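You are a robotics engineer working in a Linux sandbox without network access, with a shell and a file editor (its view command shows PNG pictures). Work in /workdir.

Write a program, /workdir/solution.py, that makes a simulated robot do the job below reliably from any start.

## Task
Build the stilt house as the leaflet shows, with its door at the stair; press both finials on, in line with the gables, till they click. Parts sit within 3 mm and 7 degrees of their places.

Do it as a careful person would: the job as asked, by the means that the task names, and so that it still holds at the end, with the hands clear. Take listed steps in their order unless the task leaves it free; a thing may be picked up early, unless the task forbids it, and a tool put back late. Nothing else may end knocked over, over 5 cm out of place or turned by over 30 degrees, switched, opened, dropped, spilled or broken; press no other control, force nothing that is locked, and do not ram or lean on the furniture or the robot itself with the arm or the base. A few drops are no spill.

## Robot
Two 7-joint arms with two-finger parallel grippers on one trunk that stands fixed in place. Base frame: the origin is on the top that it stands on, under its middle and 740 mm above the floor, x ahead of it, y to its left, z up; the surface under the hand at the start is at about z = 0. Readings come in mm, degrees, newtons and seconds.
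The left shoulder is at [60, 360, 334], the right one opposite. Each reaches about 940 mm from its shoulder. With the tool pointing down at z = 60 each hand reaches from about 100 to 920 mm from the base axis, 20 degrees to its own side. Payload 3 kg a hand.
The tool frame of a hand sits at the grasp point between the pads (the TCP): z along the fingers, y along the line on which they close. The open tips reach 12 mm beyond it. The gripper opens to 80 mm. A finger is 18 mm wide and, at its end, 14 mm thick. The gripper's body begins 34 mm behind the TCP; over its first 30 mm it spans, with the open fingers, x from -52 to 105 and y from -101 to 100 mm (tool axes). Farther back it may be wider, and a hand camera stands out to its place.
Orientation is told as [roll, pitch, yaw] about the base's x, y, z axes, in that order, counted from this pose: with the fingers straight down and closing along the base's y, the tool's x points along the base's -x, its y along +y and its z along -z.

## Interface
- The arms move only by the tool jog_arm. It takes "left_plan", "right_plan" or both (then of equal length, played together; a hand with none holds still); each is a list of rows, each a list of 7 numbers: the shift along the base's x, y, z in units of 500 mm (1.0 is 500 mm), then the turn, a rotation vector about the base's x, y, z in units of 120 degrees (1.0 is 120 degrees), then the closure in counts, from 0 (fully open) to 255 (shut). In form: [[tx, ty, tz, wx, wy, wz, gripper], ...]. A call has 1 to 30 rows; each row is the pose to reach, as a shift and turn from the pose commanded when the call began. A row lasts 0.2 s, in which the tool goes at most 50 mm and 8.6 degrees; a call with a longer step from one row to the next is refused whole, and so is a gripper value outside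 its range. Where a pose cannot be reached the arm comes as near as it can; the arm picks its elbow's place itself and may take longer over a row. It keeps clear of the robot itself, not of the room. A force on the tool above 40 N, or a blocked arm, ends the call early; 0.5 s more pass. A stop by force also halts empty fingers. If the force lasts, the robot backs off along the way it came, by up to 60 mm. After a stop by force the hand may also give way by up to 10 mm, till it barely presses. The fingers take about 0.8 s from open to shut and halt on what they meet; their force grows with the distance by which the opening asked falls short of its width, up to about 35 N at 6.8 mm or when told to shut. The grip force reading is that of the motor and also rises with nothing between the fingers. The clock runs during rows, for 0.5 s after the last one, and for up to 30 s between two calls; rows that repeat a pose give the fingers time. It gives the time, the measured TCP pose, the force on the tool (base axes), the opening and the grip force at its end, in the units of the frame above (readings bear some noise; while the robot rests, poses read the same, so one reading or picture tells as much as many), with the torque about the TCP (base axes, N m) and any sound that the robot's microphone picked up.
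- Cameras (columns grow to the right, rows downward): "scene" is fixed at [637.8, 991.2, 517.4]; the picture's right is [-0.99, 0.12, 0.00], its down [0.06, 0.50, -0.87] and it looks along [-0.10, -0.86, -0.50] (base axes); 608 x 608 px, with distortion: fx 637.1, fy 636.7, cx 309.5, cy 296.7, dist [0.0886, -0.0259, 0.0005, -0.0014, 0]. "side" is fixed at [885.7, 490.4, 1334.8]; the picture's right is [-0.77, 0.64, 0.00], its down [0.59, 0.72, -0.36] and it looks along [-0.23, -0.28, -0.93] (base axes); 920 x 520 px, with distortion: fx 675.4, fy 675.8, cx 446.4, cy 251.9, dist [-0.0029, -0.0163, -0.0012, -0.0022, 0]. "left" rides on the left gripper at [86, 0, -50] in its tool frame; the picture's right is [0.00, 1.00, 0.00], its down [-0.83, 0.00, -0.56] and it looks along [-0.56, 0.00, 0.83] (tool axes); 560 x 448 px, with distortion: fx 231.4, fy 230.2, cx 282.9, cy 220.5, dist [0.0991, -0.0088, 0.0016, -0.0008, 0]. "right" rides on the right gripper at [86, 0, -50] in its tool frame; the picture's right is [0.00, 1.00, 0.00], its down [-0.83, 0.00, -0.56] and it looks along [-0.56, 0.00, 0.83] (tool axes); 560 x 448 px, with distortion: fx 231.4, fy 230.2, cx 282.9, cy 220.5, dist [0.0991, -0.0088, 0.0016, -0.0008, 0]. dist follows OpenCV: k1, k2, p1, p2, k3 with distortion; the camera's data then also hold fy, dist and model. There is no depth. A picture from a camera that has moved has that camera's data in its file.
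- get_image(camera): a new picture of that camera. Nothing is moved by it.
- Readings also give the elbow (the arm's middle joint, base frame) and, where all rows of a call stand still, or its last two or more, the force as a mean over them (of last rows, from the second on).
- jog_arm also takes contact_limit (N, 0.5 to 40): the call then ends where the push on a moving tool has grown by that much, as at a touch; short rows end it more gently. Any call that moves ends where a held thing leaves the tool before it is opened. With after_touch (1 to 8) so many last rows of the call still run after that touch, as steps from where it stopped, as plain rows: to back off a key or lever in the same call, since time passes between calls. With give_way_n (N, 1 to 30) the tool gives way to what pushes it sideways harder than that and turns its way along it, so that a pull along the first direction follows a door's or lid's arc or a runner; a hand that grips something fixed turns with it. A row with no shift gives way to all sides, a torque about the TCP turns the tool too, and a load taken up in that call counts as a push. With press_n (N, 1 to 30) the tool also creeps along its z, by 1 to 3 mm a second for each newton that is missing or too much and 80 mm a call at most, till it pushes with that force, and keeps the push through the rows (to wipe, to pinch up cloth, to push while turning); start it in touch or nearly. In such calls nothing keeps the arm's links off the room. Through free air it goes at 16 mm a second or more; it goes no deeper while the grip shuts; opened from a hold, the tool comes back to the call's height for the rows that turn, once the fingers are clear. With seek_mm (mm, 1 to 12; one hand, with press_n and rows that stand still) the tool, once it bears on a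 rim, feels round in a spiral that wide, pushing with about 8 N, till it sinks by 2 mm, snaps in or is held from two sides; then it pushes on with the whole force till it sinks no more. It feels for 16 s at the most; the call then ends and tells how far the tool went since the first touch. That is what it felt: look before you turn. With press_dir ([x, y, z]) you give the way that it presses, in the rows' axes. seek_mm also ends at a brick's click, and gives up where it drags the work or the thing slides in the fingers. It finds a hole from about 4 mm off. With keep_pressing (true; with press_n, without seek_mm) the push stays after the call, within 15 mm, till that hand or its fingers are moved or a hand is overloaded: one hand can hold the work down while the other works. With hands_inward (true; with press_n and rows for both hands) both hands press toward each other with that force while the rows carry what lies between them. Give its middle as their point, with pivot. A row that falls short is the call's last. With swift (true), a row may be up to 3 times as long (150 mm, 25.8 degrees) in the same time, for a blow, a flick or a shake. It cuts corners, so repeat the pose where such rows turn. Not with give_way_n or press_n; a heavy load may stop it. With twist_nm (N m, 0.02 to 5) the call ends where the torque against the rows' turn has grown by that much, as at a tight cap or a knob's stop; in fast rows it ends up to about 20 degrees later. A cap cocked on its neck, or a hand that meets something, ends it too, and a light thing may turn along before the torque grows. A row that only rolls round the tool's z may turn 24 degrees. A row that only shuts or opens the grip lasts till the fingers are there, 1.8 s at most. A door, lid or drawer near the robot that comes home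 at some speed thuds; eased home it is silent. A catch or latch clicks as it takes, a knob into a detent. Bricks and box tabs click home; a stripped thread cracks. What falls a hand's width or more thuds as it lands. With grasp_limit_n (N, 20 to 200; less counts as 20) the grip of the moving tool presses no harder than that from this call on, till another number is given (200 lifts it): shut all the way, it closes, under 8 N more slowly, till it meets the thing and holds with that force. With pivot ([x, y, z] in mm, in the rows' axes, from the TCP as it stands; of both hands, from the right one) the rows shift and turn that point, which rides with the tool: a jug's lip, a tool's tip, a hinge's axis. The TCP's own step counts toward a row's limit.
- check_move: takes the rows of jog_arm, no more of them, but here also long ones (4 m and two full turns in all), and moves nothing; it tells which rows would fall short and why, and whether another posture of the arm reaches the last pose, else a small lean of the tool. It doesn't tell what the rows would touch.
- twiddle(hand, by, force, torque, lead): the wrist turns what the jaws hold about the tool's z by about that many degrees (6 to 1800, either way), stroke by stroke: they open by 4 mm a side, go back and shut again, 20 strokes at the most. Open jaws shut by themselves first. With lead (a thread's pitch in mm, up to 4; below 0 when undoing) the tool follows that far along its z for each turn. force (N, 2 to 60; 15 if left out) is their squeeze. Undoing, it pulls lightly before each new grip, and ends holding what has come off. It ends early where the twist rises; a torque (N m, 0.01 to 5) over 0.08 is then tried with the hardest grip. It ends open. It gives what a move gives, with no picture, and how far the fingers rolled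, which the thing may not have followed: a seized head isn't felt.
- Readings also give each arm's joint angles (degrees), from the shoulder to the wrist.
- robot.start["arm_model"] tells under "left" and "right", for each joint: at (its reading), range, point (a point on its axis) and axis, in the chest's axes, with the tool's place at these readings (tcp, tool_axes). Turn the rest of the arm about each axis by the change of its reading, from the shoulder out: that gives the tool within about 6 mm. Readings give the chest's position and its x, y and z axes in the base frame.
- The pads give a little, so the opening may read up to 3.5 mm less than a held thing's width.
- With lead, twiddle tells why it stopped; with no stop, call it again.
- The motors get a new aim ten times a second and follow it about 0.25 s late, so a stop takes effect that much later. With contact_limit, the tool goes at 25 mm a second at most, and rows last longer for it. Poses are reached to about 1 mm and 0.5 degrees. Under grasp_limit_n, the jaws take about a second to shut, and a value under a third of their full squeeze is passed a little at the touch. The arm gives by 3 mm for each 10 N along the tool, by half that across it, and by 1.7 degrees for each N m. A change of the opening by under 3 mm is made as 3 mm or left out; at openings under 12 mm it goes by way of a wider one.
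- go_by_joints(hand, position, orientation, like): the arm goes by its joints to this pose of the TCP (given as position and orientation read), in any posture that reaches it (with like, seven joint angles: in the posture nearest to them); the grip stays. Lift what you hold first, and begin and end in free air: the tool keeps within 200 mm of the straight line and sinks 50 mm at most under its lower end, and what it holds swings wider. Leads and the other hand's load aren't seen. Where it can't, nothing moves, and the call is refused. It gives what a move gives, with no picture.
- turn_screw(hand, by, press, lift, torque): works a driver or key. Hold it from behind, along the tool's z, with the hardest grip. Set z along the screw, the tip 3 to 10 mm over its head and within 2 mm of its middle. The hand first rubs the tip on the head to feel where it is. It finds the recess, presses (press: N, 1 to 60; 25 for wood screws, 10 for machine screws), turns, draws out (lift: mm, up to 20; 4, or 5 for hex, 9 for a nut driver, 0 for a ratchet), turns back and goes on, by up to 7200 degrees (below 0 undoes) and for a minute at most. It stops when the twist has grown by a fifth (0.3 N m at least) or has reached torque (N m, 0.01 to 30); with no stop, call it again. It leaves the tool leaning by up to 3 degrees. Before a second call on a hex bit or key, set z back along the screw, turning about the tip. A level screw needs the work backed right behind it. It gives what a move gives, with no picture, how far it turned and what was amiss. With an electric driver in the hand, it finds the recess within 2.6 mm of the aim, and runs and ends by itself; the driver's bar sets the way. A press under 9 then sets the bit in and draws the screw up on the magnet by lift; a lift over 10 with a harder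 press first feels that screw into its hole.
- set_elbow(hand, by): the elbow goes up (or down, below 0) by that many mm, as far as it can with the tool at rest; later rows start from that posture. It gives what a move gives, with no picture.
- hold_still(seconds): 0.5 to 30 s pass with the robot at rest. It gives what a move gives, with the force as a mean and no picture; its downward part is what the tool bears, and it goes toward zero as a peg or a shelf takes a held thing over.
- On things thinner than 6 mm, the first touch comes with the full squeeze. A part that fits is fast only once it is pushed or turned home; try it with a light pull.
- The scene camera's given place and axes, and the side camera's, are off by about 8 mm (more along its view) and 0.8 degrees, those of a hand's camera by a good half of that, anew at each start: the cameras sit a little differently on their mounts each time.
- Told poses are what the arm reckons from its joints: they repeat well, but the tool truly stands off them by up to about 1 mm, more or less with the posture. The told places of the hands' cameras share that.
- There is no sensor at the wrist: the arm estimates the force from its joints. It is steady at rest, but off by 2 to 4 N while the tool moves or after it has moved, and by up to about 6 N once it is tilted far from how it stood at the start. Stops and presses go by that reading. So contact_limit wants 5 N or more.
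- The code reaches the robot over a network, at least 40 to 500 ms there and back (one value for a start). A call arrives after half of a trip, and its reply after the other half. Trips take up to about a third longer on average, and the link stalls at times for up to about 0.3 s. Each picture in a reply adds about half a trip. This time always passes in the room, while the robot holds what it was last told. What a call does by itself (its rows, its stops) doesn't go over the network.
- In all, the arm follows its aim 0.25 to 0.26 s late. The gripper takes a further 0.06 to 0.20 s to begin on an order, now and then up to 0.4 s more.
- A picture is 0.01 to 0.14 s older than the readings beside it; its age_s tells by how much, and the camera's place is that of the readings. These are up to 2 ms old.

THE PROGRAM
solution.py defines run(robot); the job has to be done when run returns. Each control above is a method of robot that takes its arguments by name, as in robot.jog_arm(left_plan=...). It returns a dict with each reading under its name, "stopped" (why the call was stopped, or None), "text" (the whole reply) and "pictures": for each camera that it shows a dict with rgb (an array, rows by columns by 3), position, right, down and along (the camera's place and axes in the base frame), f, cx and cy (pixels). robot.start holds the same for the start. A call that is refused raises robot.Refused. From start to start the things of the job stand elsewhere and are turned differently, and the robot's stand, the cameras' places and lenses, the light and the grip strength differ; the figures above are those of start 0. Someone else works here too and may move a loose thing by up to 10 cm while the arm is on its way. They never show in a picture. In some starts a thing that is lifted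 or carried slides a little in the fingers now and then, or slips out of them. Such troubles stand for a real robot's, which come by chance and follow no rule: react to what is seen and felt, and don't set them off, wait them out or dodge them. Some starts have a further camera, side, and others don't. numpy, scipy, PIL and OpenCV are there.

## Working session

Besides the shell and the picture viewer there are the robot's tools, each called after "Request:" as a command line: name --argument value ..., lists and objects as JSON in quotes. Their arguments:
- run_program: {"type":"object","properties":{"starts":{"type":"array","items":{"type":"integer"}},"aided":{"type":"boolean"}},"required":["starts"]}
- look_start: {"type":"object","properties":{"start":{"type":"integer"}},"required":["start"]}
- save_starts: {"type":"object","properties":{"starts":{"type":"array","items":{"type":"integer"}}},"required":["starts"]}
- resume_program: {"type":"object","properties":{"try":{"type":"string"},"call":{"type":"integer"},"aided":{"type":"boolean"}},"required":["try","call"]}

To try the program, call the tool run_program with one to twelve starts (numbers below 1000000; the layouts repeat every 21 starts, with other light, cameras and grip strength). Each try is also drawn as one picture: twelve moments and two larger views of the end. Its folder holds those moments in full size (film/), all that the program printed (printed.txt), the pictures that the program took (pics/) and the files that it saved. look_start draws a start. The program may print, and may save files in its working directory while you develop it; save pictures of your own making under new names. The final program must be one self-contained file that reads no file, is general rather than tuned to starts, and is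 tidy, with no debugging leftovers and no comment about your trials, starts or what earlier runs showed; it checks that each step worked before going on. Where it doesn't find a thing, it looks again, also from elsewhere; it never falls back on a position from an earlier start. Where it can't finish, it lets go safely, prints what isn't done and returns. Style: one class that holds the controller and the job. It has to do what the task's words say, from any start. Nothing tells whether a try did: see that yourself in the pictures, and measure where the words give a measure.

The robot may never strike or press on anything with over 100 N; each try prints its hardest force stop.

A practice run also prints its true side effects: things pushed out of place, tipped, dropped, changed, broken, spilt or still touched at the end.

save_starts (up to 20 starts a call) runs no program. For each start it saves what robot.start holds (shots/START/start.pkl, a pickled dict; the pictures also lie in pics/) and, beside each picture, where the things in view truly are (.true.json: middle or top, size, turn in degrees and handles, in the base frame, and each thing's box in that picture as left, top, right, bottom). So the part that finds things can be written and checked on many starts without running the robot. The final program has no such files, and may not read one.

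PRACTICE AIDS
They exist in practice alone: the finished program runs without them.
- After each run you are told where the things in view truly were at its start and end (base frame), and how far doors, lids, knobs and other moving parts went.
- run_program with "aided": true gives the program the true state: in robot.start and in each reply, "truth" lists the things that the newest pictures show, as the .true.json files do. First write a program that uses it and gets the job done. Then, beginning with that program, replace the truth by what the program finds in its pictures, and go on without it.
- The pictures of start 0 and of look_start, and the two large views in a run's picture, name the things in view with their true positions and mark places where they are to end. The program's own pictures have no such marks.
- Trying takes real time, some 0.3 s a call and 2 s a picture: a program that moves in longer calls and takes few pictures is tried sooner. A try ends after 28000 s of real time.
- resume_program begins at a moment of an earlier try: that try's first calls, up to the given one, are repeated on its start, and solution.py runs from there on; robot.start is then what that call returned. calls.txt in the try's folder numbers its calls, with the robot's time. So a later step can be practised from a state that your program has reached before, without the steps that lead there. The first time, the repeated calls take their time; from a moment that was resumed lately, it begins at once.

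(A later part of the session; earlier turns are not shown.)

View /workdir/v/b.png

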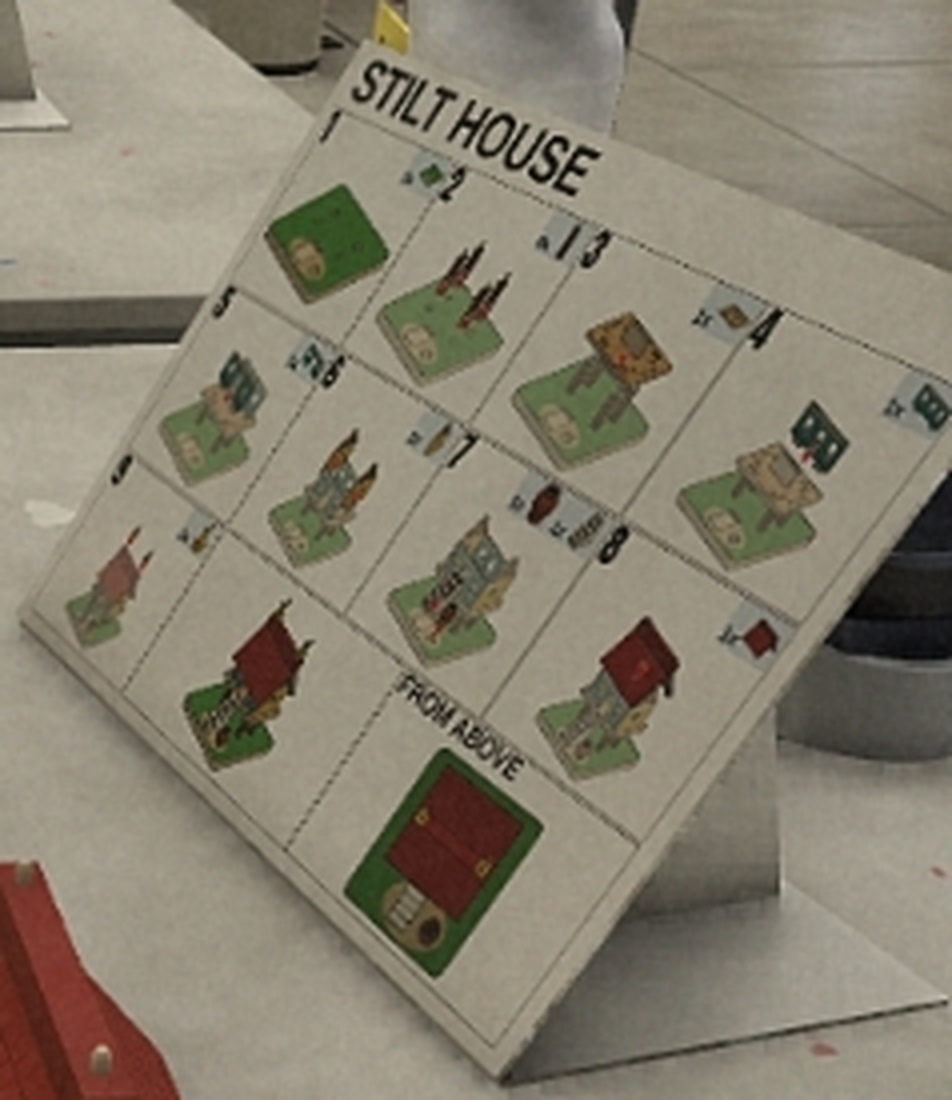

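```bash
mkdir -p /workdir/dev; cd /workdir; cat > dev/base.py <<'E'
import numpy as np, cv2, pickle, time
from scipy.spatial.transform import Rotation as Rot
R0=np.diag([-1.,1.,-1.])
def tool(roll=0,pitch=0,yaw=0):
    return Rot.from_euler('xyz',[roll,pitch,yaw],degrees=True).as_matrix()@R0
def Rz(a): return Rot.from_euler('z',a,degrees=True).as_matrix()
def Ry(a): return Rot.from_euler('y',a,degrees=True).as_matrix()
def Rx(a): return Rot.from_euler('x',a,degrees=True).as_matrix()
class B:
    def __init__(s,robot):
        s.r=robot; s.last=robot.start; s.n=0
        s.p={h:np.array(s.last[h+'_position'],float) for h in('left','right')}
        s.R={h:tool(*s.last[h+'_orientation']) for h in('left','right')}
        s.g={'left':0,'right':0}
    def go(s,h,p=None,R=None,g=None,step=45,**kw):
        p=s.p[h] if p is None else np.array(p,float); R=s.R[h] if R is None else R
        g=s.g[h] if g is None else g
        d=p-s.p[h]; w=Rot.from_matrix(R@s.R[h].T).as_rotvec(degrees=True)
        n=int(max(1,np.ceil(np.linalg.norm(d)/step),np.ceil(np.linalg.norm(w)/8)))
        rows=[[*(d*(i/n)/500),*(w*(i/n)/120),g] for i in range(1,n+1)]
        rows=[[float(x) for x in r] for r in rows]
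        s.last=s.r.jog_arm(**{h+'_plan':rows},**kw)
        s.p[h]=p; s.R[h]=R; s.g[h]=g
        err=np.array(s.last[h+'_position'])-p
        if s.last['stopped'] or np.linalg.norm(err)>2: print('STOP',s.last['stopped'],err,s.last['text'])
        return s.last
    def snap(s,cam,tag=''):
        r=s.r.get_image(camera=cam)
        s.n+=1
        pickle.dump(r,open(f'snap_{s.n:03d}_{tag}.pkl','wb'))
        return r
    def aim(s,h,target,dist,yaw,pitch=0):
        R=Rz(yaw)@Ry(pitch)@R0
        c=np.array(target,float)-dist*(R@np.array([-.56,0,.83]))
        return c-R@np.array([86,0,-50.]),R
E
cat dev/base.py > solution.py; cat >> solution.py <<'E'
def run(robot):
    b=B(robot)
    print([k for k in robot.start]); print(dir(robot))
    r=b.go('left',[540,191,330])
    print(r['text']); print(list(r), list(r['pictures']))
    r=b.snap('left'); print(r['text']); print(list(r))
    b.go('right',[560,-450,330])
    b.go('left',[520,120,330],tool(0,0,-90))
    r=b.go('left',[480,100,330],tool(0,0,-168)); print(r['text'])
    b.snap('left','leaf')
    c=np.array([224,53,133.]); n=Rz(12)@np.array([1,0,0]); t=Rz(12)@np.array([0,1,0])
    for (u,z,f) in [(0,150,0),(-130,210,-40),(-40,210,-40),(50,210,-40),(140,210,-40),(140,140,10),(50,140,10),(-40,140,10),(-130,140,10),(-130,65,60),(-40,65,60),(50,65,60)]:
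        p,R=b.aim('left',c+t*u+n*f+np.array([0,0,z-133]),250 if u==0 else 150,-168,-15)
        b.go('left',p,R); b.snap('left','leaf')
E
```

```text
(no output)
```

Request:
run_program --starts '[0]' --aided true

```text
start 0: the program ran to its end; ended at 37 s after 30 calls; force stops 0; side effects: none; picture: runs/004_start0/film.png
truly, at the start (base frame, mm): garden board middle [557.0, 97.0, 9.0], turned -162.0 degrees; stilt middle [592.0, -245.0, 42.0], turned 90.0 degrees; stilt middle [544.0, -245.0, 42.0], turned 90.0 degrees; stilt middle [496.0, -245.0, 42.0], turned 90.0 degrees; stilt middle [448.0, -245.0, 42.0], turned 90.0 degrees; house floor middle [618.0, 347.0, 18.0], turned 59.0 degrees; window wall middle [558.0, -110.0, 37.0], turned 90.0 degrees; door wall middle [613.0, -110.0, 37.0], turned 90.0 degrees; gable middle [503.0, -110.0, 58.0], turned 90.0 degrees; gable middle [448.0, -110.0, 58.0], turned 90.0 degrees; tiled stair middle [703.0, 481.0, 29.0], turned 53.0 degrees; model jar middle [622.0, 570.0, 17.0], turned -62.0 degrees; house roof middle [447.0, 314.0, 45.0], turned 90.0 degrees; crossed finial middle [426.0, 436.0, 8.0], turned -115.0 degrees; crossed finial middle [316.0, 353.0, 8.0], turned 172.0 degrees; leaflet middle [224.0, 53.0, 133.0], turned 102.0 degrees
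truly, at the end (base frame, mm): garden board middle [557.0, 97.0, 9.0], turned -162.0 degrees; stilt middle [592.0, -245.0, 42.0], turned 90.0 degrees; stilt middle [544.0, -245.0, 42.0], turned 90.0 degrees; stilt middle [496.0, -245.0, 42.0], turned 90.0 degrees; stilt middle [448.0, -245.0, 42.0], turned 90.0 degrees; house floor middle [618.0, 347.0, 18.0], turned 59.0 degrees; window wall middle [558.0, -110.0, 37.0], turned 90.0 degrees; door wall middle [613.0, -110.0, 37.0], turned 90.0 degrees; gable middle [503.0, -110.0, 58.0], turned 90.0 degrees; gable middle [448.0, -110.0, 58.0], turned 90.0 degrees; tiled stair middle [703.0, 481.0, 29.0], turned 53.0 degrees; model jar middle [622.0, 570.0, 17.0], turned -62.0 degrees; house roof middle [447.0, 314.0, 45.0], turned 90.0 degrees; crossed finial middle [426.0, 436.0, 8.0], turned -115.0 degrees; crossed finial middle [316.0, 353.0, 8.0], turned 172.0 degrees; leaflet middle [224.0, 53.0, 133.0], turned 102.0 degrees
tion', 'chest axes', 'truth', 'pictures', 'arm_model']
['Refused', '__class__', '__delattr__', '__dict__', '__dir__', '__doc__', '__eq__', '__firstlineno__', '__format__', '__ge__', '__getattr__', '__getattribute__', '__getstate__', '__gt__', '__hash__', '__init__', '__init_subclass__', '__le__', '__lt__', '__module__', '__ne__', '__new__', '__reduce__', '__reduce_ex__', '__repr__', '__setattr__', '__sizeof__', '__static_attributes__', '__str__', '__subclasshook__', '__weakref__', '_answer', '_n', 'start']
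clock: 1.0
left_position: [540.5, 190.9, 330.0]
left_orientation: [0.0, 0.0, 0.0]
left_wrist_force: [-0.4, -0.1, 0.2]
left_torque: [-0.03, -0.11, 0.22]
left_gripper_width: 79.9
left_grip_force: 0.1
left_joint angles: [14.4, -6.3, 4.8, 126.2, 0.6, 60.1, 18.9]
left_elbow: [104.0, 342.0, 656.9]
right_position: [624.9, -244.1, 283.2]
right_orientation: [-0.1, 0.0, -0.1]
right_wrist_force: [-0.1, 0.0, 0.0]
right_torque: [0.0, -0.01, 0.01]
right_gripper_width: 79.9
right_grip_force: 0.0
right_joint angles: [6.0, 7.7, 5.8, 116.3, -1.1, 56.0, 12.4]
right_elbow: [182.0, -339.2, 636.0]
left joints allow a turn about the tool's z of: [230.0, -100.0]
chest position: [0.0, 0.0, 334.0]
chest axes: [[1.0, 0.0, 0.0], [0.0, 1.0, 0.0], [0.0, 0.0, 1.0]]
['stopped', 'text', 'clock', 'left_position', 'left_orientation', 'left_wrist_force', 'left_torque', 'left_gripper_width', 'left_grip_force', 'left_joint angles', 'left_elbow', 'right_position', 'right_orientation', 'right_wrist_force', 'right_torque', 'right_gripper_width', 'right_grip_force', 'right_joint angles', 'right_elbow', "left joints allow a turn about the tool's z of", 'chest position', 'chest axes', 'truth', 'pictures'] []
taken
['stopped', 'text', 'taken', 'truth', 'pictures']
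clock: 10.6
left_position: [479.8, 100.0, 329.6]
left_orientation: [0.1, 0.1, -168.3]
left_wrist_force: [0.8, 0.4, 0.1]
left_torque: [0.1, 0.06, 0.11]
left_gripper_width: 79.9
left_grip_force: 0.1
left_joint angles: [27.2, -9.0, 4.4, 129.2, 0.8, 59.6, -137.2]
left_elbow: [86.0, 340.0, 659.2]
right_position: [560.4, -449.1, 330.1]
right_orientation: [-0.1, 0.0, -0.1]
right_wrist_force: [0.5, 1.7, -0.4]
right_torque: [-0.18, 0.06, 0.03]
right_gripper_width: 79.9
right_grip_force: 0.1
right_joint angles: [-5.0, -6.5, -4.9, 126.4, -0.7, 60.0, -9.5]
right_elbow: [105.0, -371.0, 657.2]
left joints allow a turn about the tool's z of: [70.0, -260.0]
chest position: [0.0, 0.0, 334.0]
chest axes: [[1.0, 0.0, 0.0], [0.0, 1.0, 0.0], [0.0, 0.0, 1.0]]
```

```bash
cd /workdir; ls runs/004_start0 runs/004_start0/*/; cat runs/004_start0/calls.txt | head -8; python3 -c "
from PIL import Image
import glob
fs=sorted(glob.glob('runs/004_start0/pics/*left.png'))[2:]
print(len(fs))
W=Image.new('RGB',(560*3,448*2))
for i,f in enumerate(fs[:6]): W.paste(Image.open(f),(560*(i%3),448*(i//3)))
W.save('v/a.png')
W=Image.new('RGB',(560*3,448*2))
for i,f in enumerate(fs[6:12]): W.paste(Image.open(f),(560*(i%3),448*(i//3)))
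W.save('v/b.png')
"
```

```text
runs/004_start0:
calls.txt
film
film.png
pics
printed.txt
snap_001_.pkl
snap_002_leaf.pkl
snap_003_leaf.pkl
snap_004_leaf.pkl
snap_005_leaf.pkl
snap_006_leaf.pkl
snap_007_leaf.pkl
snap_008_leaf.pkl
snap_009_leaf.pkl
snap_010_leaf.pkl
snap_011_leaf.pkl
snap_012_leaf.pkl
snap_013_leaf.pkl
snap_014_leaf.pkl
solution.py

runs/004_start0/film/:
00_0s.png
01_8s.png
02_8s.png
03_13s.png
04_18s.png
05_18s.png
06_24s.png
07_24s.png
08_30s.png
09_36s.png
10_36s.png
11_37s.png

runs/004_start0/pics/:
000_left.json
000_left.png
000_right.json
000_right.png
000_scene.json
000_scene.png
000_side.json
000_side.png
002_left.json
002_left.png
007_left.json
007_left.png
010_left.json
010_left.png
012_left.json
012_left.png
014_left.json
014_left.png
017_left.json
017_left.png
019_left.json
019_left.png
022_left.json
022_left.png
024_left.json
024_left.png
026_left.json
026_left.png
029_left.json
029_left.png
031_left.json
031_left.png
033_left.json
033_left.png
036_left.json
036_left.png
1 1.0 s jog_arm
2 1.4 s get_image
3 4.3 s jog_arm
4 7.7 s jog_arm
5 10.6 s jog_arm
6 11.0 s get_image
7 13.0 s jog_arm
8 13.4 s get_image
13
```

View /workdir/v/a.png

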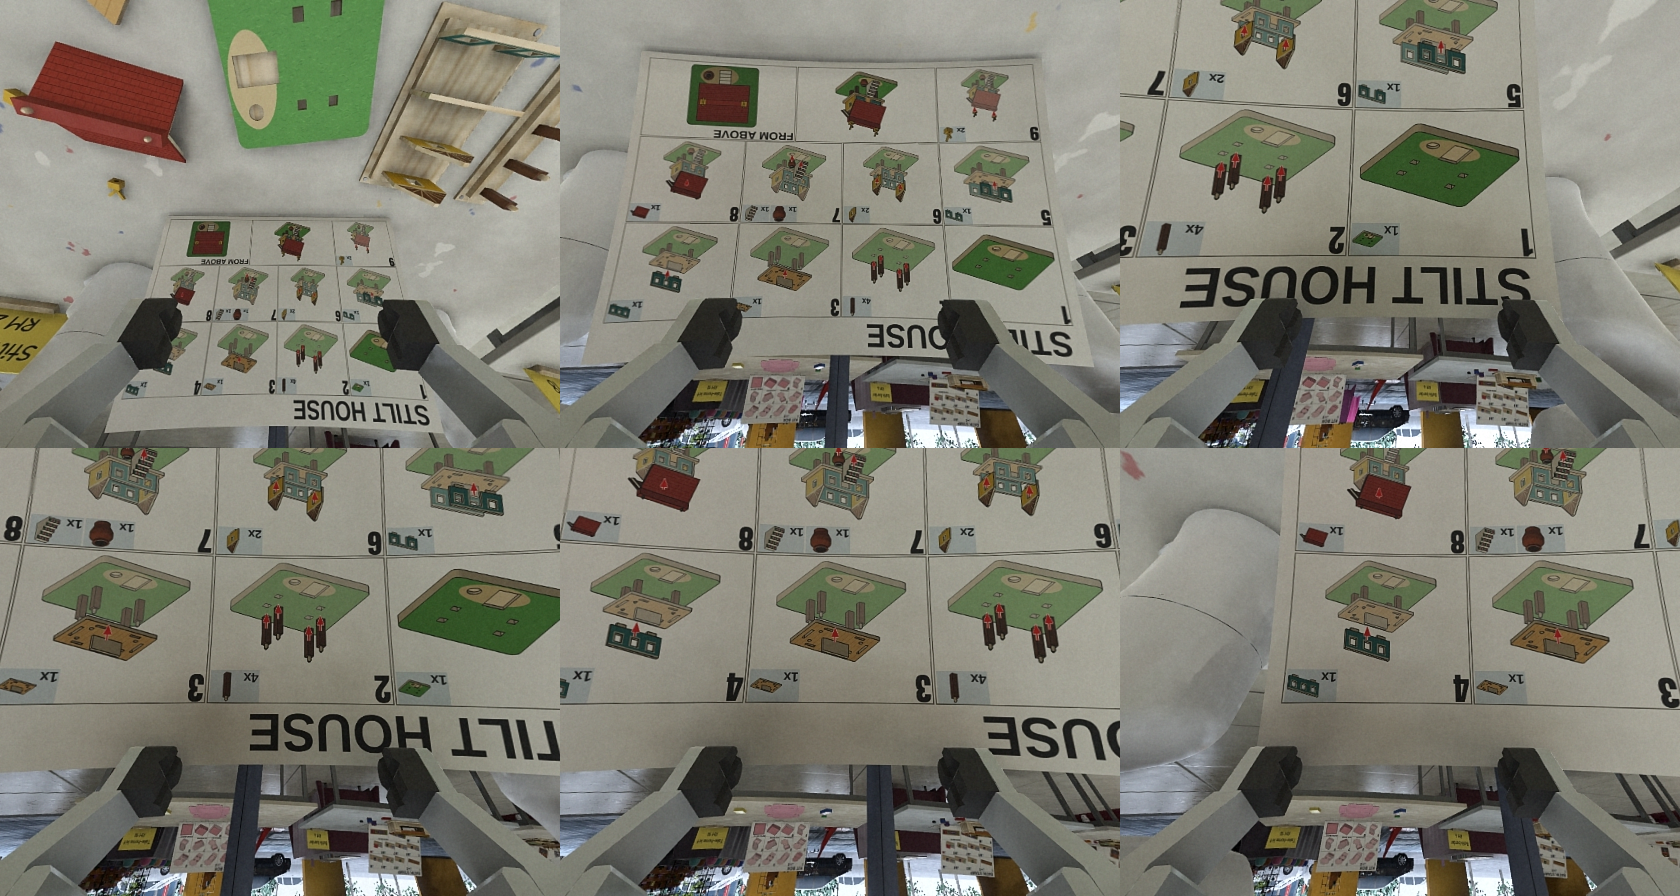

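View /workdir/v/b.png

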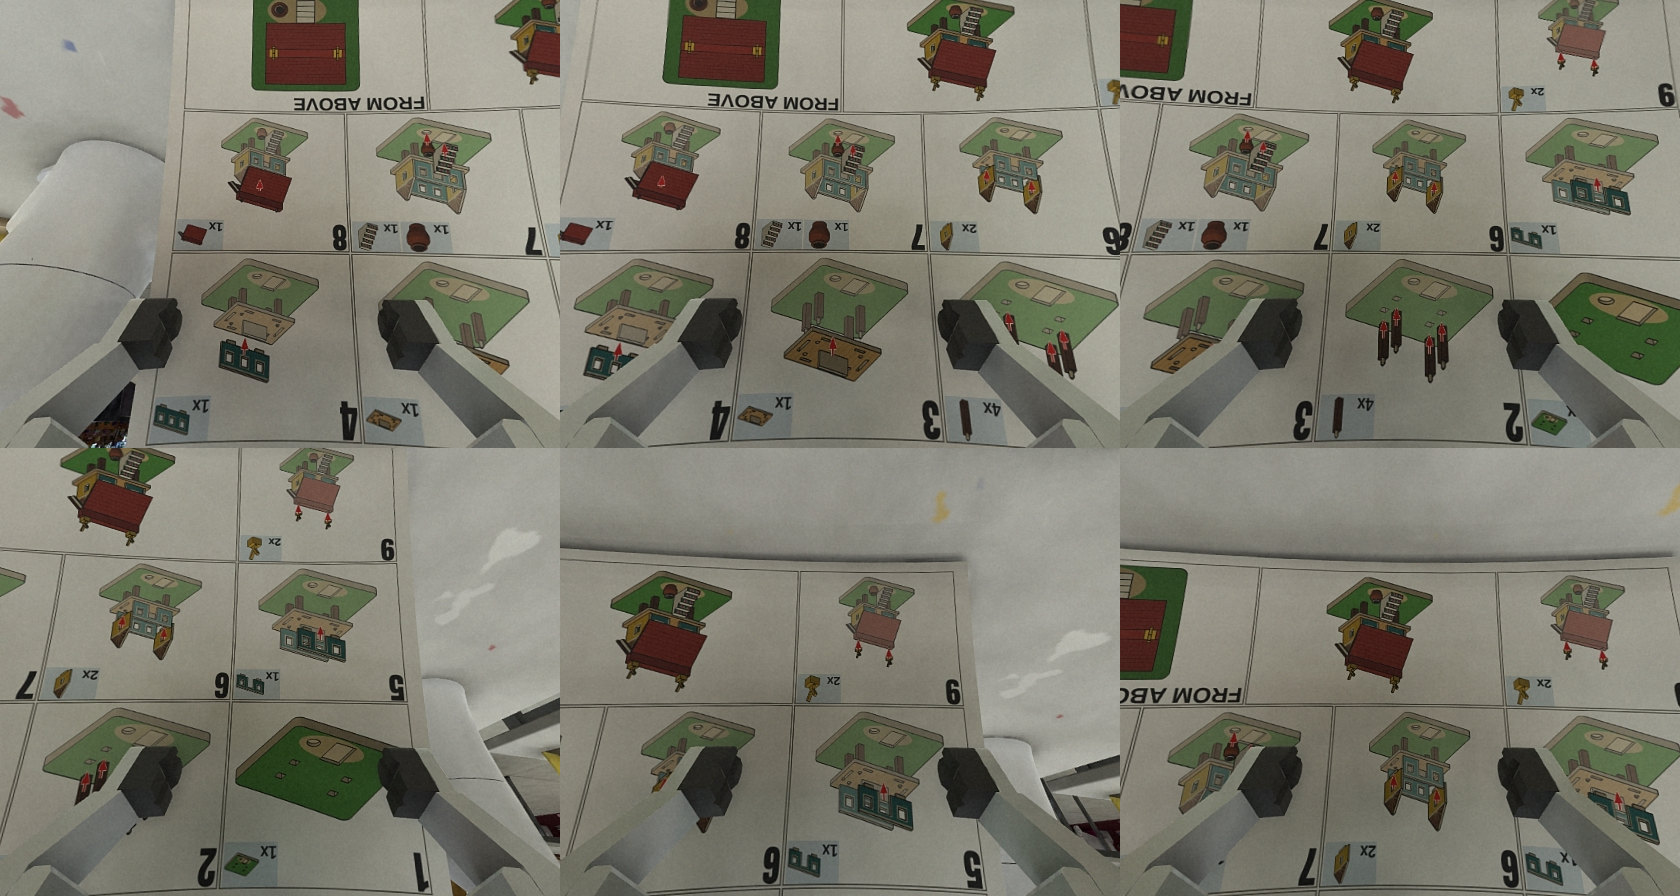

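```bash
cd /workdir; python3 -c "
from PIL import Image,ImageEnhance
import glob
fs=sorted(glob.glob('runs/004_start0/pics/*left.png'))[2:]
def c(i,x,y,r=75): return ImageEnhance.Brightness(Image.open(fs[i]).crop((x-r,y-r,x+r,y+r)).rotate(180).resize((500,500),Image.BICUBIC)).enhance(1.5)
L=[c(9,310,315,85),c(8,285,320),c(7,275,320),c(6,255,320),c(10,320,325),c(11,305,320),c(6,435,165,60),c(6,265,165,60),c(10,310,170,60),c(10,110,180,70),c(12,200,190,70),c(12,420,170,70)]
W=Image.new('RGB',(1500,1000))
for i,f in enumerate(L[:6]): W.paste(f,(500*(i%3),500*(i//3)))
W.save('v/a.png')
for i,f in enumerate(L[6:]): W.paste(f,(500*(i%3),500*(i//3)))
W.save('v/b.png')
"
```

```text
(no output)
```

View /workdir/v/a.png

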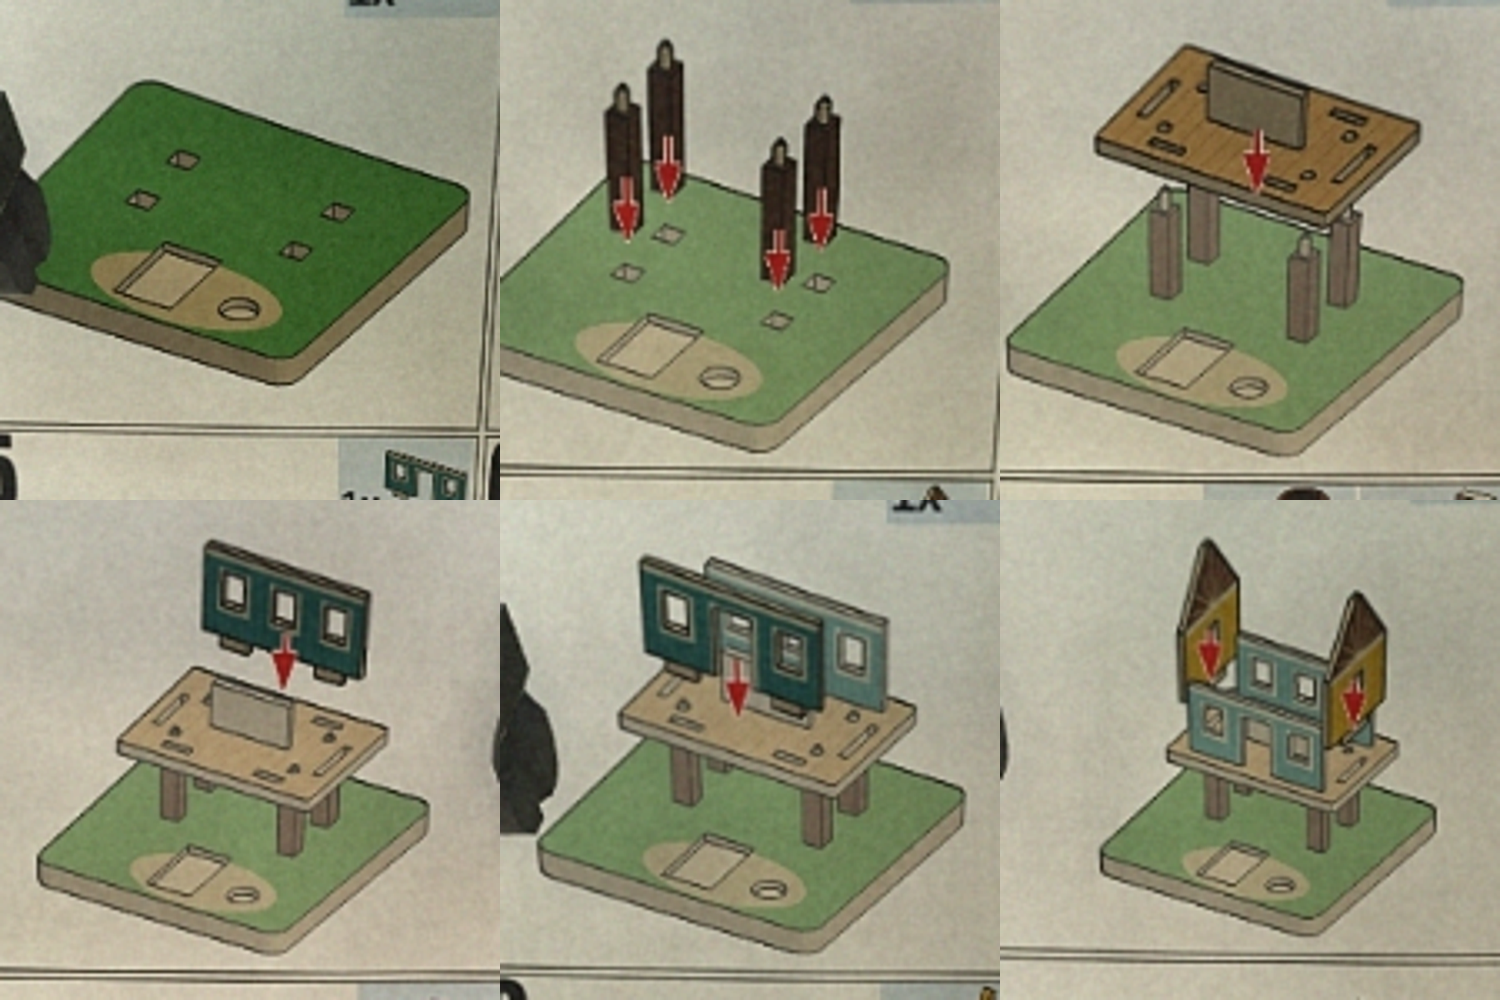

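View /workdir/v/b.png

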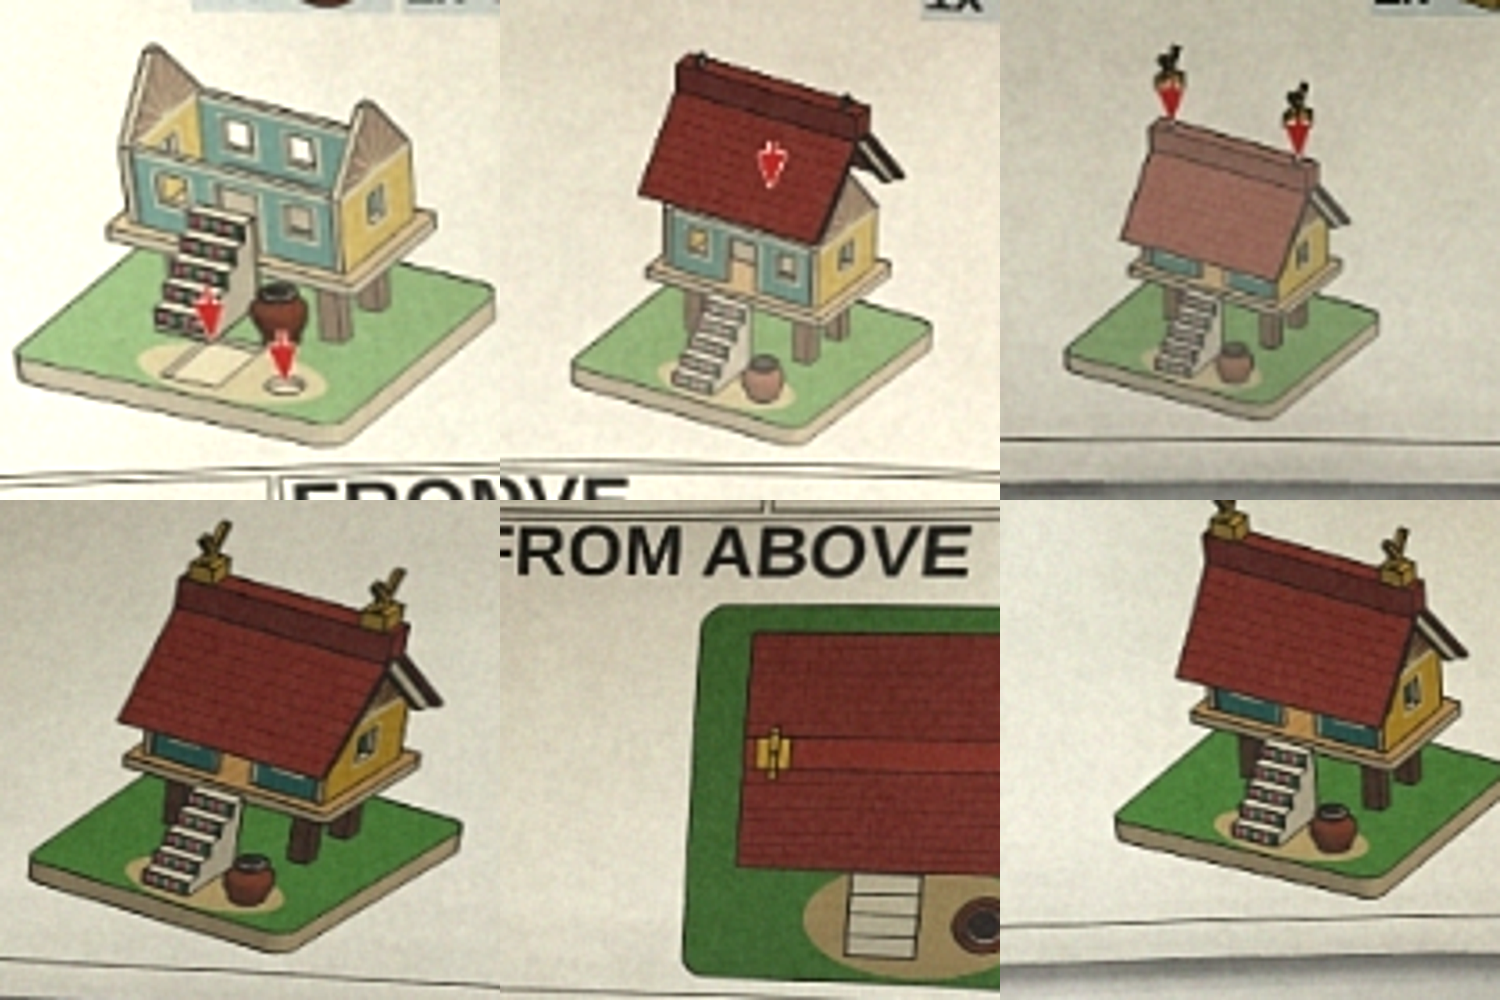

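```bash
cd /workdir; cat dev/base.py > solution.py; cat >> solution.py <<'E'
def run(robot):
    b=B(robot)
    def views(h,tag,t,L):
        for dist,yaw,pitch in L:
            p,R=b.aim(h,t,dist,yaw,pitch)
            if p[2]<t[2]+20: print('low',tag,p)
            b.go(h,[*p[:2],max(p[2],170)],R); b.go(h,p,R); b.snap(h,tag)
            b.go(h,[*p[:2],max(p[2],170)],R)
    b.go('right',[560,-450,330])
    views('left','board',[557,97,18],[(230,0,0),(230,80,0),(230,-90,0),(230,-180,0),(180,-160,25),(180,-70,25),(180,20,25),(140,18,0),(140,-72,0),(140,-162,0)])
    views('left','floor',[618,347,10],[(150,-121,0),(150,-31,0),(150,59,0),(140,59,30),(140,-31,30),(170,-165,0)])
    views('left','roof',[447,314,60],[(190,0,0),(190,-90,0),(190,-180,0),(190,90,0),(190,0,30),(190,45,0)])
    views('left','stair',[703,481,30],[(130,53,0),(130,-37,0),(130,-127,0),(130,8,0),(130,-82,0),(150,-170,0)])
    views('left','jar',[622,570,17],[(110,0,0),(110,-90,0),(110,-180,0),(110,0,30)])
    views('left','fin',[426,436,8],[(100,-115,0),(100,-160,0),(100,-205,0),(100,-70,0),(100,-25,0),(100,-115,30)])
    b.go('left',[500,450,330],tool())
    views('right','stilt',[520,-245,40],[(170,0,0),(170,90,0),(170,180,0),(170,-90,0)])
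    views('right','stilt',[592,-245,50],[(120,90,-15),(120,180,-15),(120,135,0)])
    views('right','wall',[613,-110,40],[(150,180,-10),(150,135,0),(150,90,0)])
    views('right','wall',[558,-110,50],[(170,180,15),(170,-90,15)])
    views('right','gable',[448,-110,70],[(160,0,0),(160,45,0),(160,90,0),(190,180,0)])
E
```

```text
(no output)
```

Request:
run_program --starts '[0]' --aided true

```text
start 0: the program ran to its end; ended at 352 s after 218 calls; force stops 1, the hardest at 54 N; side effects: none; picture: runs/005_start0/film.png
truly, at the start (base frame, mm): garden board middle [557.0, 97.0, 9.0], turned -162.0 degrees; stilt middle [592.0, -245.0, 42.0], turned 90.0 degrees; stilt middle [544.0, -245.0, 42.0], turned 90.0 degrees; stilt middle [496.0, -245.0, 42.0], turned 90.0 degrees; stilt middle [448.0, -245.0, 42.0], turned 90.0 degrees; house floor middle [618.0, 347.0, 18.0], turned 59.0 degrees; window wall middle [558.0, -110.0, 37.0], turned 90.0 degrees; door wall middle [613.0, -110.0, 37.0], turned 90.0 degrees; gable middle [503.0, -110.0, 58.0], turned 90.0 degrees; gable middle [448.0, -110.0, 58.0], turned 90.0 degrees; tiled stair middle [703.0, 481.0, 29.0], turned 53.0 degrees; model jar middle [622.0, 570.0, 17.0], turned -62.0 degrees; house roof middle [447.0, 314.0, 45.0], turned 90.0 degrees; crossed finial middle [426.0, 436.0, 8.0], turned -115.0 degrees; crossed finial middle [316.0, 353.0, 8.0], turned 172.0 degrees; leaflet middle [224.0, 53.0, 133.0], turned 102.0 degrees
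truly, at the end (base frame, mm): garden board middle [557.0, 97.0, 9.0], turned -162.0 degrees; stilt middle [592.0, -245.0, 42.0], turned 90.0 degrees; stilt middle [544.0, -245.0, 42.0], turned 90.0 degrees; stilt middle [496.0, -245.0, 42.0], turned 90.0 degrees; stilt middle [448.0, -245.0, 42.0], turned 90.0 degrees; house floor middle [618.0, 347.0, 18.0], turned 59.0 degrees; window wall middle [558.0, -110.0, 37.0], turned 90.0 degrees; door wall middle [613.0, -110.0, 37.0], turned 90.0 degrees; gable middle [502.0, -110.0, 58.0], turned 90.0 degrees; gable middle [447.0, -110.0, 58.0], turned 90.0 degrees; tiled stair middle [703.0, 481.0, 29.0], turned 53.0 degrees; model jar middle [622.0, 570.0, 17.0], turned -62.0 degrees; house roof middle [448.0, 314.0, 45.0], turned 89.0 degrees; crossed finial middle [426.0, 436.0, 8.0], turned -115.0 degrees; crossed finial middle [316.0, 353.0, 8.0], turned 172.0 degrees; leaflet middle [224.0, 53.0, 133.0], turned 102.0 degrees
.2, 99.4, -39.7]
left_elbow: [99.8, 388.0, 657.1]
right_position: [484.6, -112.4, 166.9]
right_orientation: [30.8, -4.3, 4.6]
right_wrist_force: [0.4, 1.3, -2.4]
right_torque: [-0.17, 0.12, 0.0]
right_gripper_width: 79.9
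right_grip_force: 0.0
right_joint angles: [-19.4, 32.4, 40.1, 113.0, -162.4, -32.8, -185.7]
right_elbow: [287.9, -383.9, 567.1]
right hand out of reach, approached as far as the arm can: row 1 (row 1: joint 5, 6 at its end (1 is at the shoulder); short by 3.0 mm and 7.0 degrees)
right joints allow a turn about the tool's z of: [310.0, -20.0]
chest position: [0.0, 0.0, 334.0]
chest axes: [[1.0, 0.0, 0.0], [0.0, 1.0, 0.0], [0.0, 0.0, 1.0]]
stops so far: 1, the hardest at 54 N
STOP None [ 16.2  -2.3 -10.8] clock: 349.5
left_position: [500.3, 412.9, 432.3]
left_orientation: [-31.4, 4.2, -25.7]
left_wrist_force: [1.2, 2.7, 0.1]
left_mean force: [1.04, 2.72, 0.06]
left_torque: [-0.55, 0.09, 0.07]
left_gripper_width: 79.9
left_grip_force: 0.1
left_joint angles: [9.7, -7.2, -24.9, 110.7, 18.2, 99.4, -39.7]
left_elbow: [99.8, 388.0, 657.1]
right_position: [484.6, -112.3, 166.9]
right_orientation: [30.8, -4.3, 4.6]
right_wrist_force: [0.5, 1.4, -2.5]
right_mean force: [0.43, 1.38, -2.46]
right_torque: [-0.17, 0.13, 0.0]
right_gripper_width: 79.9
right_grip_force: 0.0
right_joint angles: [-19.4, 32.4, 40.1, 113.0, -162.4, -32.8, -185.6]
right_elbow: [287.9, -383.9, 567.1]
right joints allow a turn about the tool's z of: [310.0, -20.0]
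chest position: [0.0, 0.0, 334.0]
chest axes: [[1.0, 0.0, 0.0], [0.0, 1.0, 0.0], [0.0, 0.0, 1.0]]
stops so far: 1, the hardest at 54 N
STOP None [ 16.2  -2.4 -10.8] clock: 351.3
left_position: [500.3, 412.9, 432.3]
left_orientation: [-31.4, 4.2, -25.7]
left_wrist_force: [1.0, 2.8, 0.0]
left_mean force: [1.04, 2.72, 0.06]
left_torque: [-0.56, 0.09, 0.08]
left_gripper_width: 79.9
left_grip_force: 0.1
left_joint angles: [9.7, -7.2, -24.9, 110.7, 18.2, 99.4, -39.7]
left_elbow: [99.8, 388.0, 657.1]
right_position: [484.6, -112.4, 166.9]
right_orientation: [30.8, -4.3, 4.6]
right_wrist_force: [0.6, 1.6, -2.4]
right_mean force: [0.48, 1.35, -2.43]
right_torque: [-0.19, 0.13, 0.0]
right_gripper_width: 79.9
right_grip_force: 0.0
right_joint angles: [-19.4, 32.4, 40.1, 113.0, -162.4, -32.8, -185.6]
right_elbow: [287.9, -383.9, 567.1]
right joints allow a turn about the tool's z of: [310.0, -20.0]
chest position: [0.0, 0.0, 334.0]
chest axes: [[1.0, 0.0, 0.0], [0.0, 1.0, 0.0], [0.0, 0.0, 1.0]]
stops so far: 1, the hardest at 54 N
```

```bash
cd /workdir; grep -n -E "STOP|low|out of reach|stopped" runs/005_start0/printed.txt | cut -c1-250 | head -40; ls runs/005_start0/*.pkl | wc -l
```

```text
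1:STOP None [-35.48308176 -20.3          0.3       ] clock: 135.7
10:left hand out of reach, approached as far as the arm can: row 1 (row 1: joint 7 at its end (1 is at the shoulder); short by 3.0 mm and 7.0 degrees)
19:left joints allow a turn about the tool's z of: [0.0, -330.0]
22:STOP None [-35.28308176 -20.1         -0.37093599] clock: 136.9
39:left joints allow a turn about the tool's z of: [0.0, -330.0]
42:STOP None [-35.38308176 -20.1          0.1       ] clock: 138.7
59:left joints allow a turn about the tool's z of: [0.0, -330.0]
62:STOP None [-35.57502166 -20.37502166  -0.3       ] clock: 142.1
79:left joints allow a turn about the tool's z of: [40.0, -260.0]
82:STOP None [-35.67502166 -20.27502166   0.4       ] clock: 143.3
99:left joints allow a turn about the tool's z of: [10.0, -260.0]
102:STOP None [-35.77502166 -20.27502166  -0.2       ] clock: 145.2
119:left joints allow a turn about the tool's z of: [40.0, -260.0]
122:STOP None [-36.04395831 -19.84198873  -0.1       ] clock: 147.9
139:left joints allow a turn about the tool's z of: [40.0, -290.0]
142:STOP None [-35.14395831 -20.04198873   0.1       ] clock: 149.2
159:left joints allow a turn about the tool's z of: [40.0, -290.0]
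162:STOP None [-36.24395831 -19.94198873  -0.1       ] clock: 151.4
179:left joints allow a turn about the tool's z of: [40.0, -290.0]
182:STOP None [-36.94198873 -10.25604169  -0.5       ] clock: 153.5
191:left hand out of reach, approached as far as the arm can: row 6 (row 6: joint 7 at its end (1 is at the shoulder); short by 1.0 mm and 4.0 degrees)
200:left joints allow a turn about the tool's z of: [0.0, -320.0]
203:STOP None [-36.54198873 -10.05604169  -0.3       ] clock: 154.9
220:left joints allow a turn about the tool's z of: [10.0, -330.0]
223:STOP None [-37.54198873 -10.75604169  -0.4       ] clock: 156.9
240:left joints allow a turn about the tool's z of: [0.0, -320.0]
243:STOP None [-18.85604169  -8.25801127  -1.        ] clock: 158.1
252:left hand out of reach, approached as far as the arm can: row 1 (row 1: joint 7 at its end (1 is at the shoulder); short by 1.0 mm and 7.0 degrees)
261:left joints allow a turn about the tool's z of: [0.0, -320.0]
264:STOP None [-18.55604169  -8.35801127  -0.3       ] clock: 159.5
281:left joints allow a turn about the tool's z of: [10.0, -330.0]
284:STOP None [-18.85604169  -7.25801127  -0.7       ] clock: 161.5
301:left joints allow a turn about the tool's z of: [0.0, -330.0]
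304:STOP None [-18.77153851  -7.93708493  -0.8       ] clock: 165.8
321:left joints allow a turn about the tool's z of: [100.0, -230.0]
324:STOP None [-18.17153851  -7.73708493  -0.2       ] clock: 167.2
341:left joints allow a turn about the tool's z of: [100.0, -230.0]
344:STOP None [-18.87153851  -7.73708493   0.        ] clock: 169.2
361:left joints allow a turn about the tool's z of: [100.0, -230.0]
364:STOP None [-18.53708493  -7.92846149  -0.5       ] clock: 172.6
54
```

```bash
cd /workdir; cat > dev/mos.py <<'E'
import sys,glob,pickle,numpy as np,cv2
def mosaic(ims,out,cols=3,scale=1.0,labels=None):
    ims=[cv2.resize(i,None,fx=scale,fy=scale,interpolation=cv2.INTER_CUBIC if scale>1 else cv2.INTER_AREA) if scale!=1 else i.copy() for i in ims]
    h=max(i.shape[0] for i in ims); w=max(i.shape[1] for i in ims)
    rows=(len(ims)+cols-1)//cols
    W=np.zeros((h*rows,w*cols,3),np.uint8)
    for k,i in enumerate(ims):
        i=np.ascontiguousarray(i)
        if labels is not None: cv2.putText(i,str(labels[k]),(4,16),0,0.55,(255,0,255),2)
        W[h*(k//cols):h*(k//cols)+i.shape[0],w*(k%cols):w*(k%cols)+i.shape[1]]=i
    cv2.imwrite(out,W[...,::-1])
def load(f):
    r=pickle.load(open(f,'rb')); return list(r['pictures'].values())[0]
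if __name__=='__main__':
    fs=sorted(glob.glob(sys.argv[1]+'/snap_*.pkl'))
    idx=[int(a) for a in sys.argv[3:]]
    mosaic([load(fs[i-1])['rgb'] for i in idx],sys.argv[2],labels=idx)
E
python3 dev/mos.py runs/005_start0 v/a.png 1 5 8 11 14 15; python3 dev/mos.py runs/005_start0 v/b.png 17 18 21 23 24 25;  python3 dev/mos.py runs/005_start0 v/c.png 29 33 34 35 36 37; python3 dev/mos.py runs/005_start0 v/d.png 39 40 43 46 47 51
```

```text
(no output)
```

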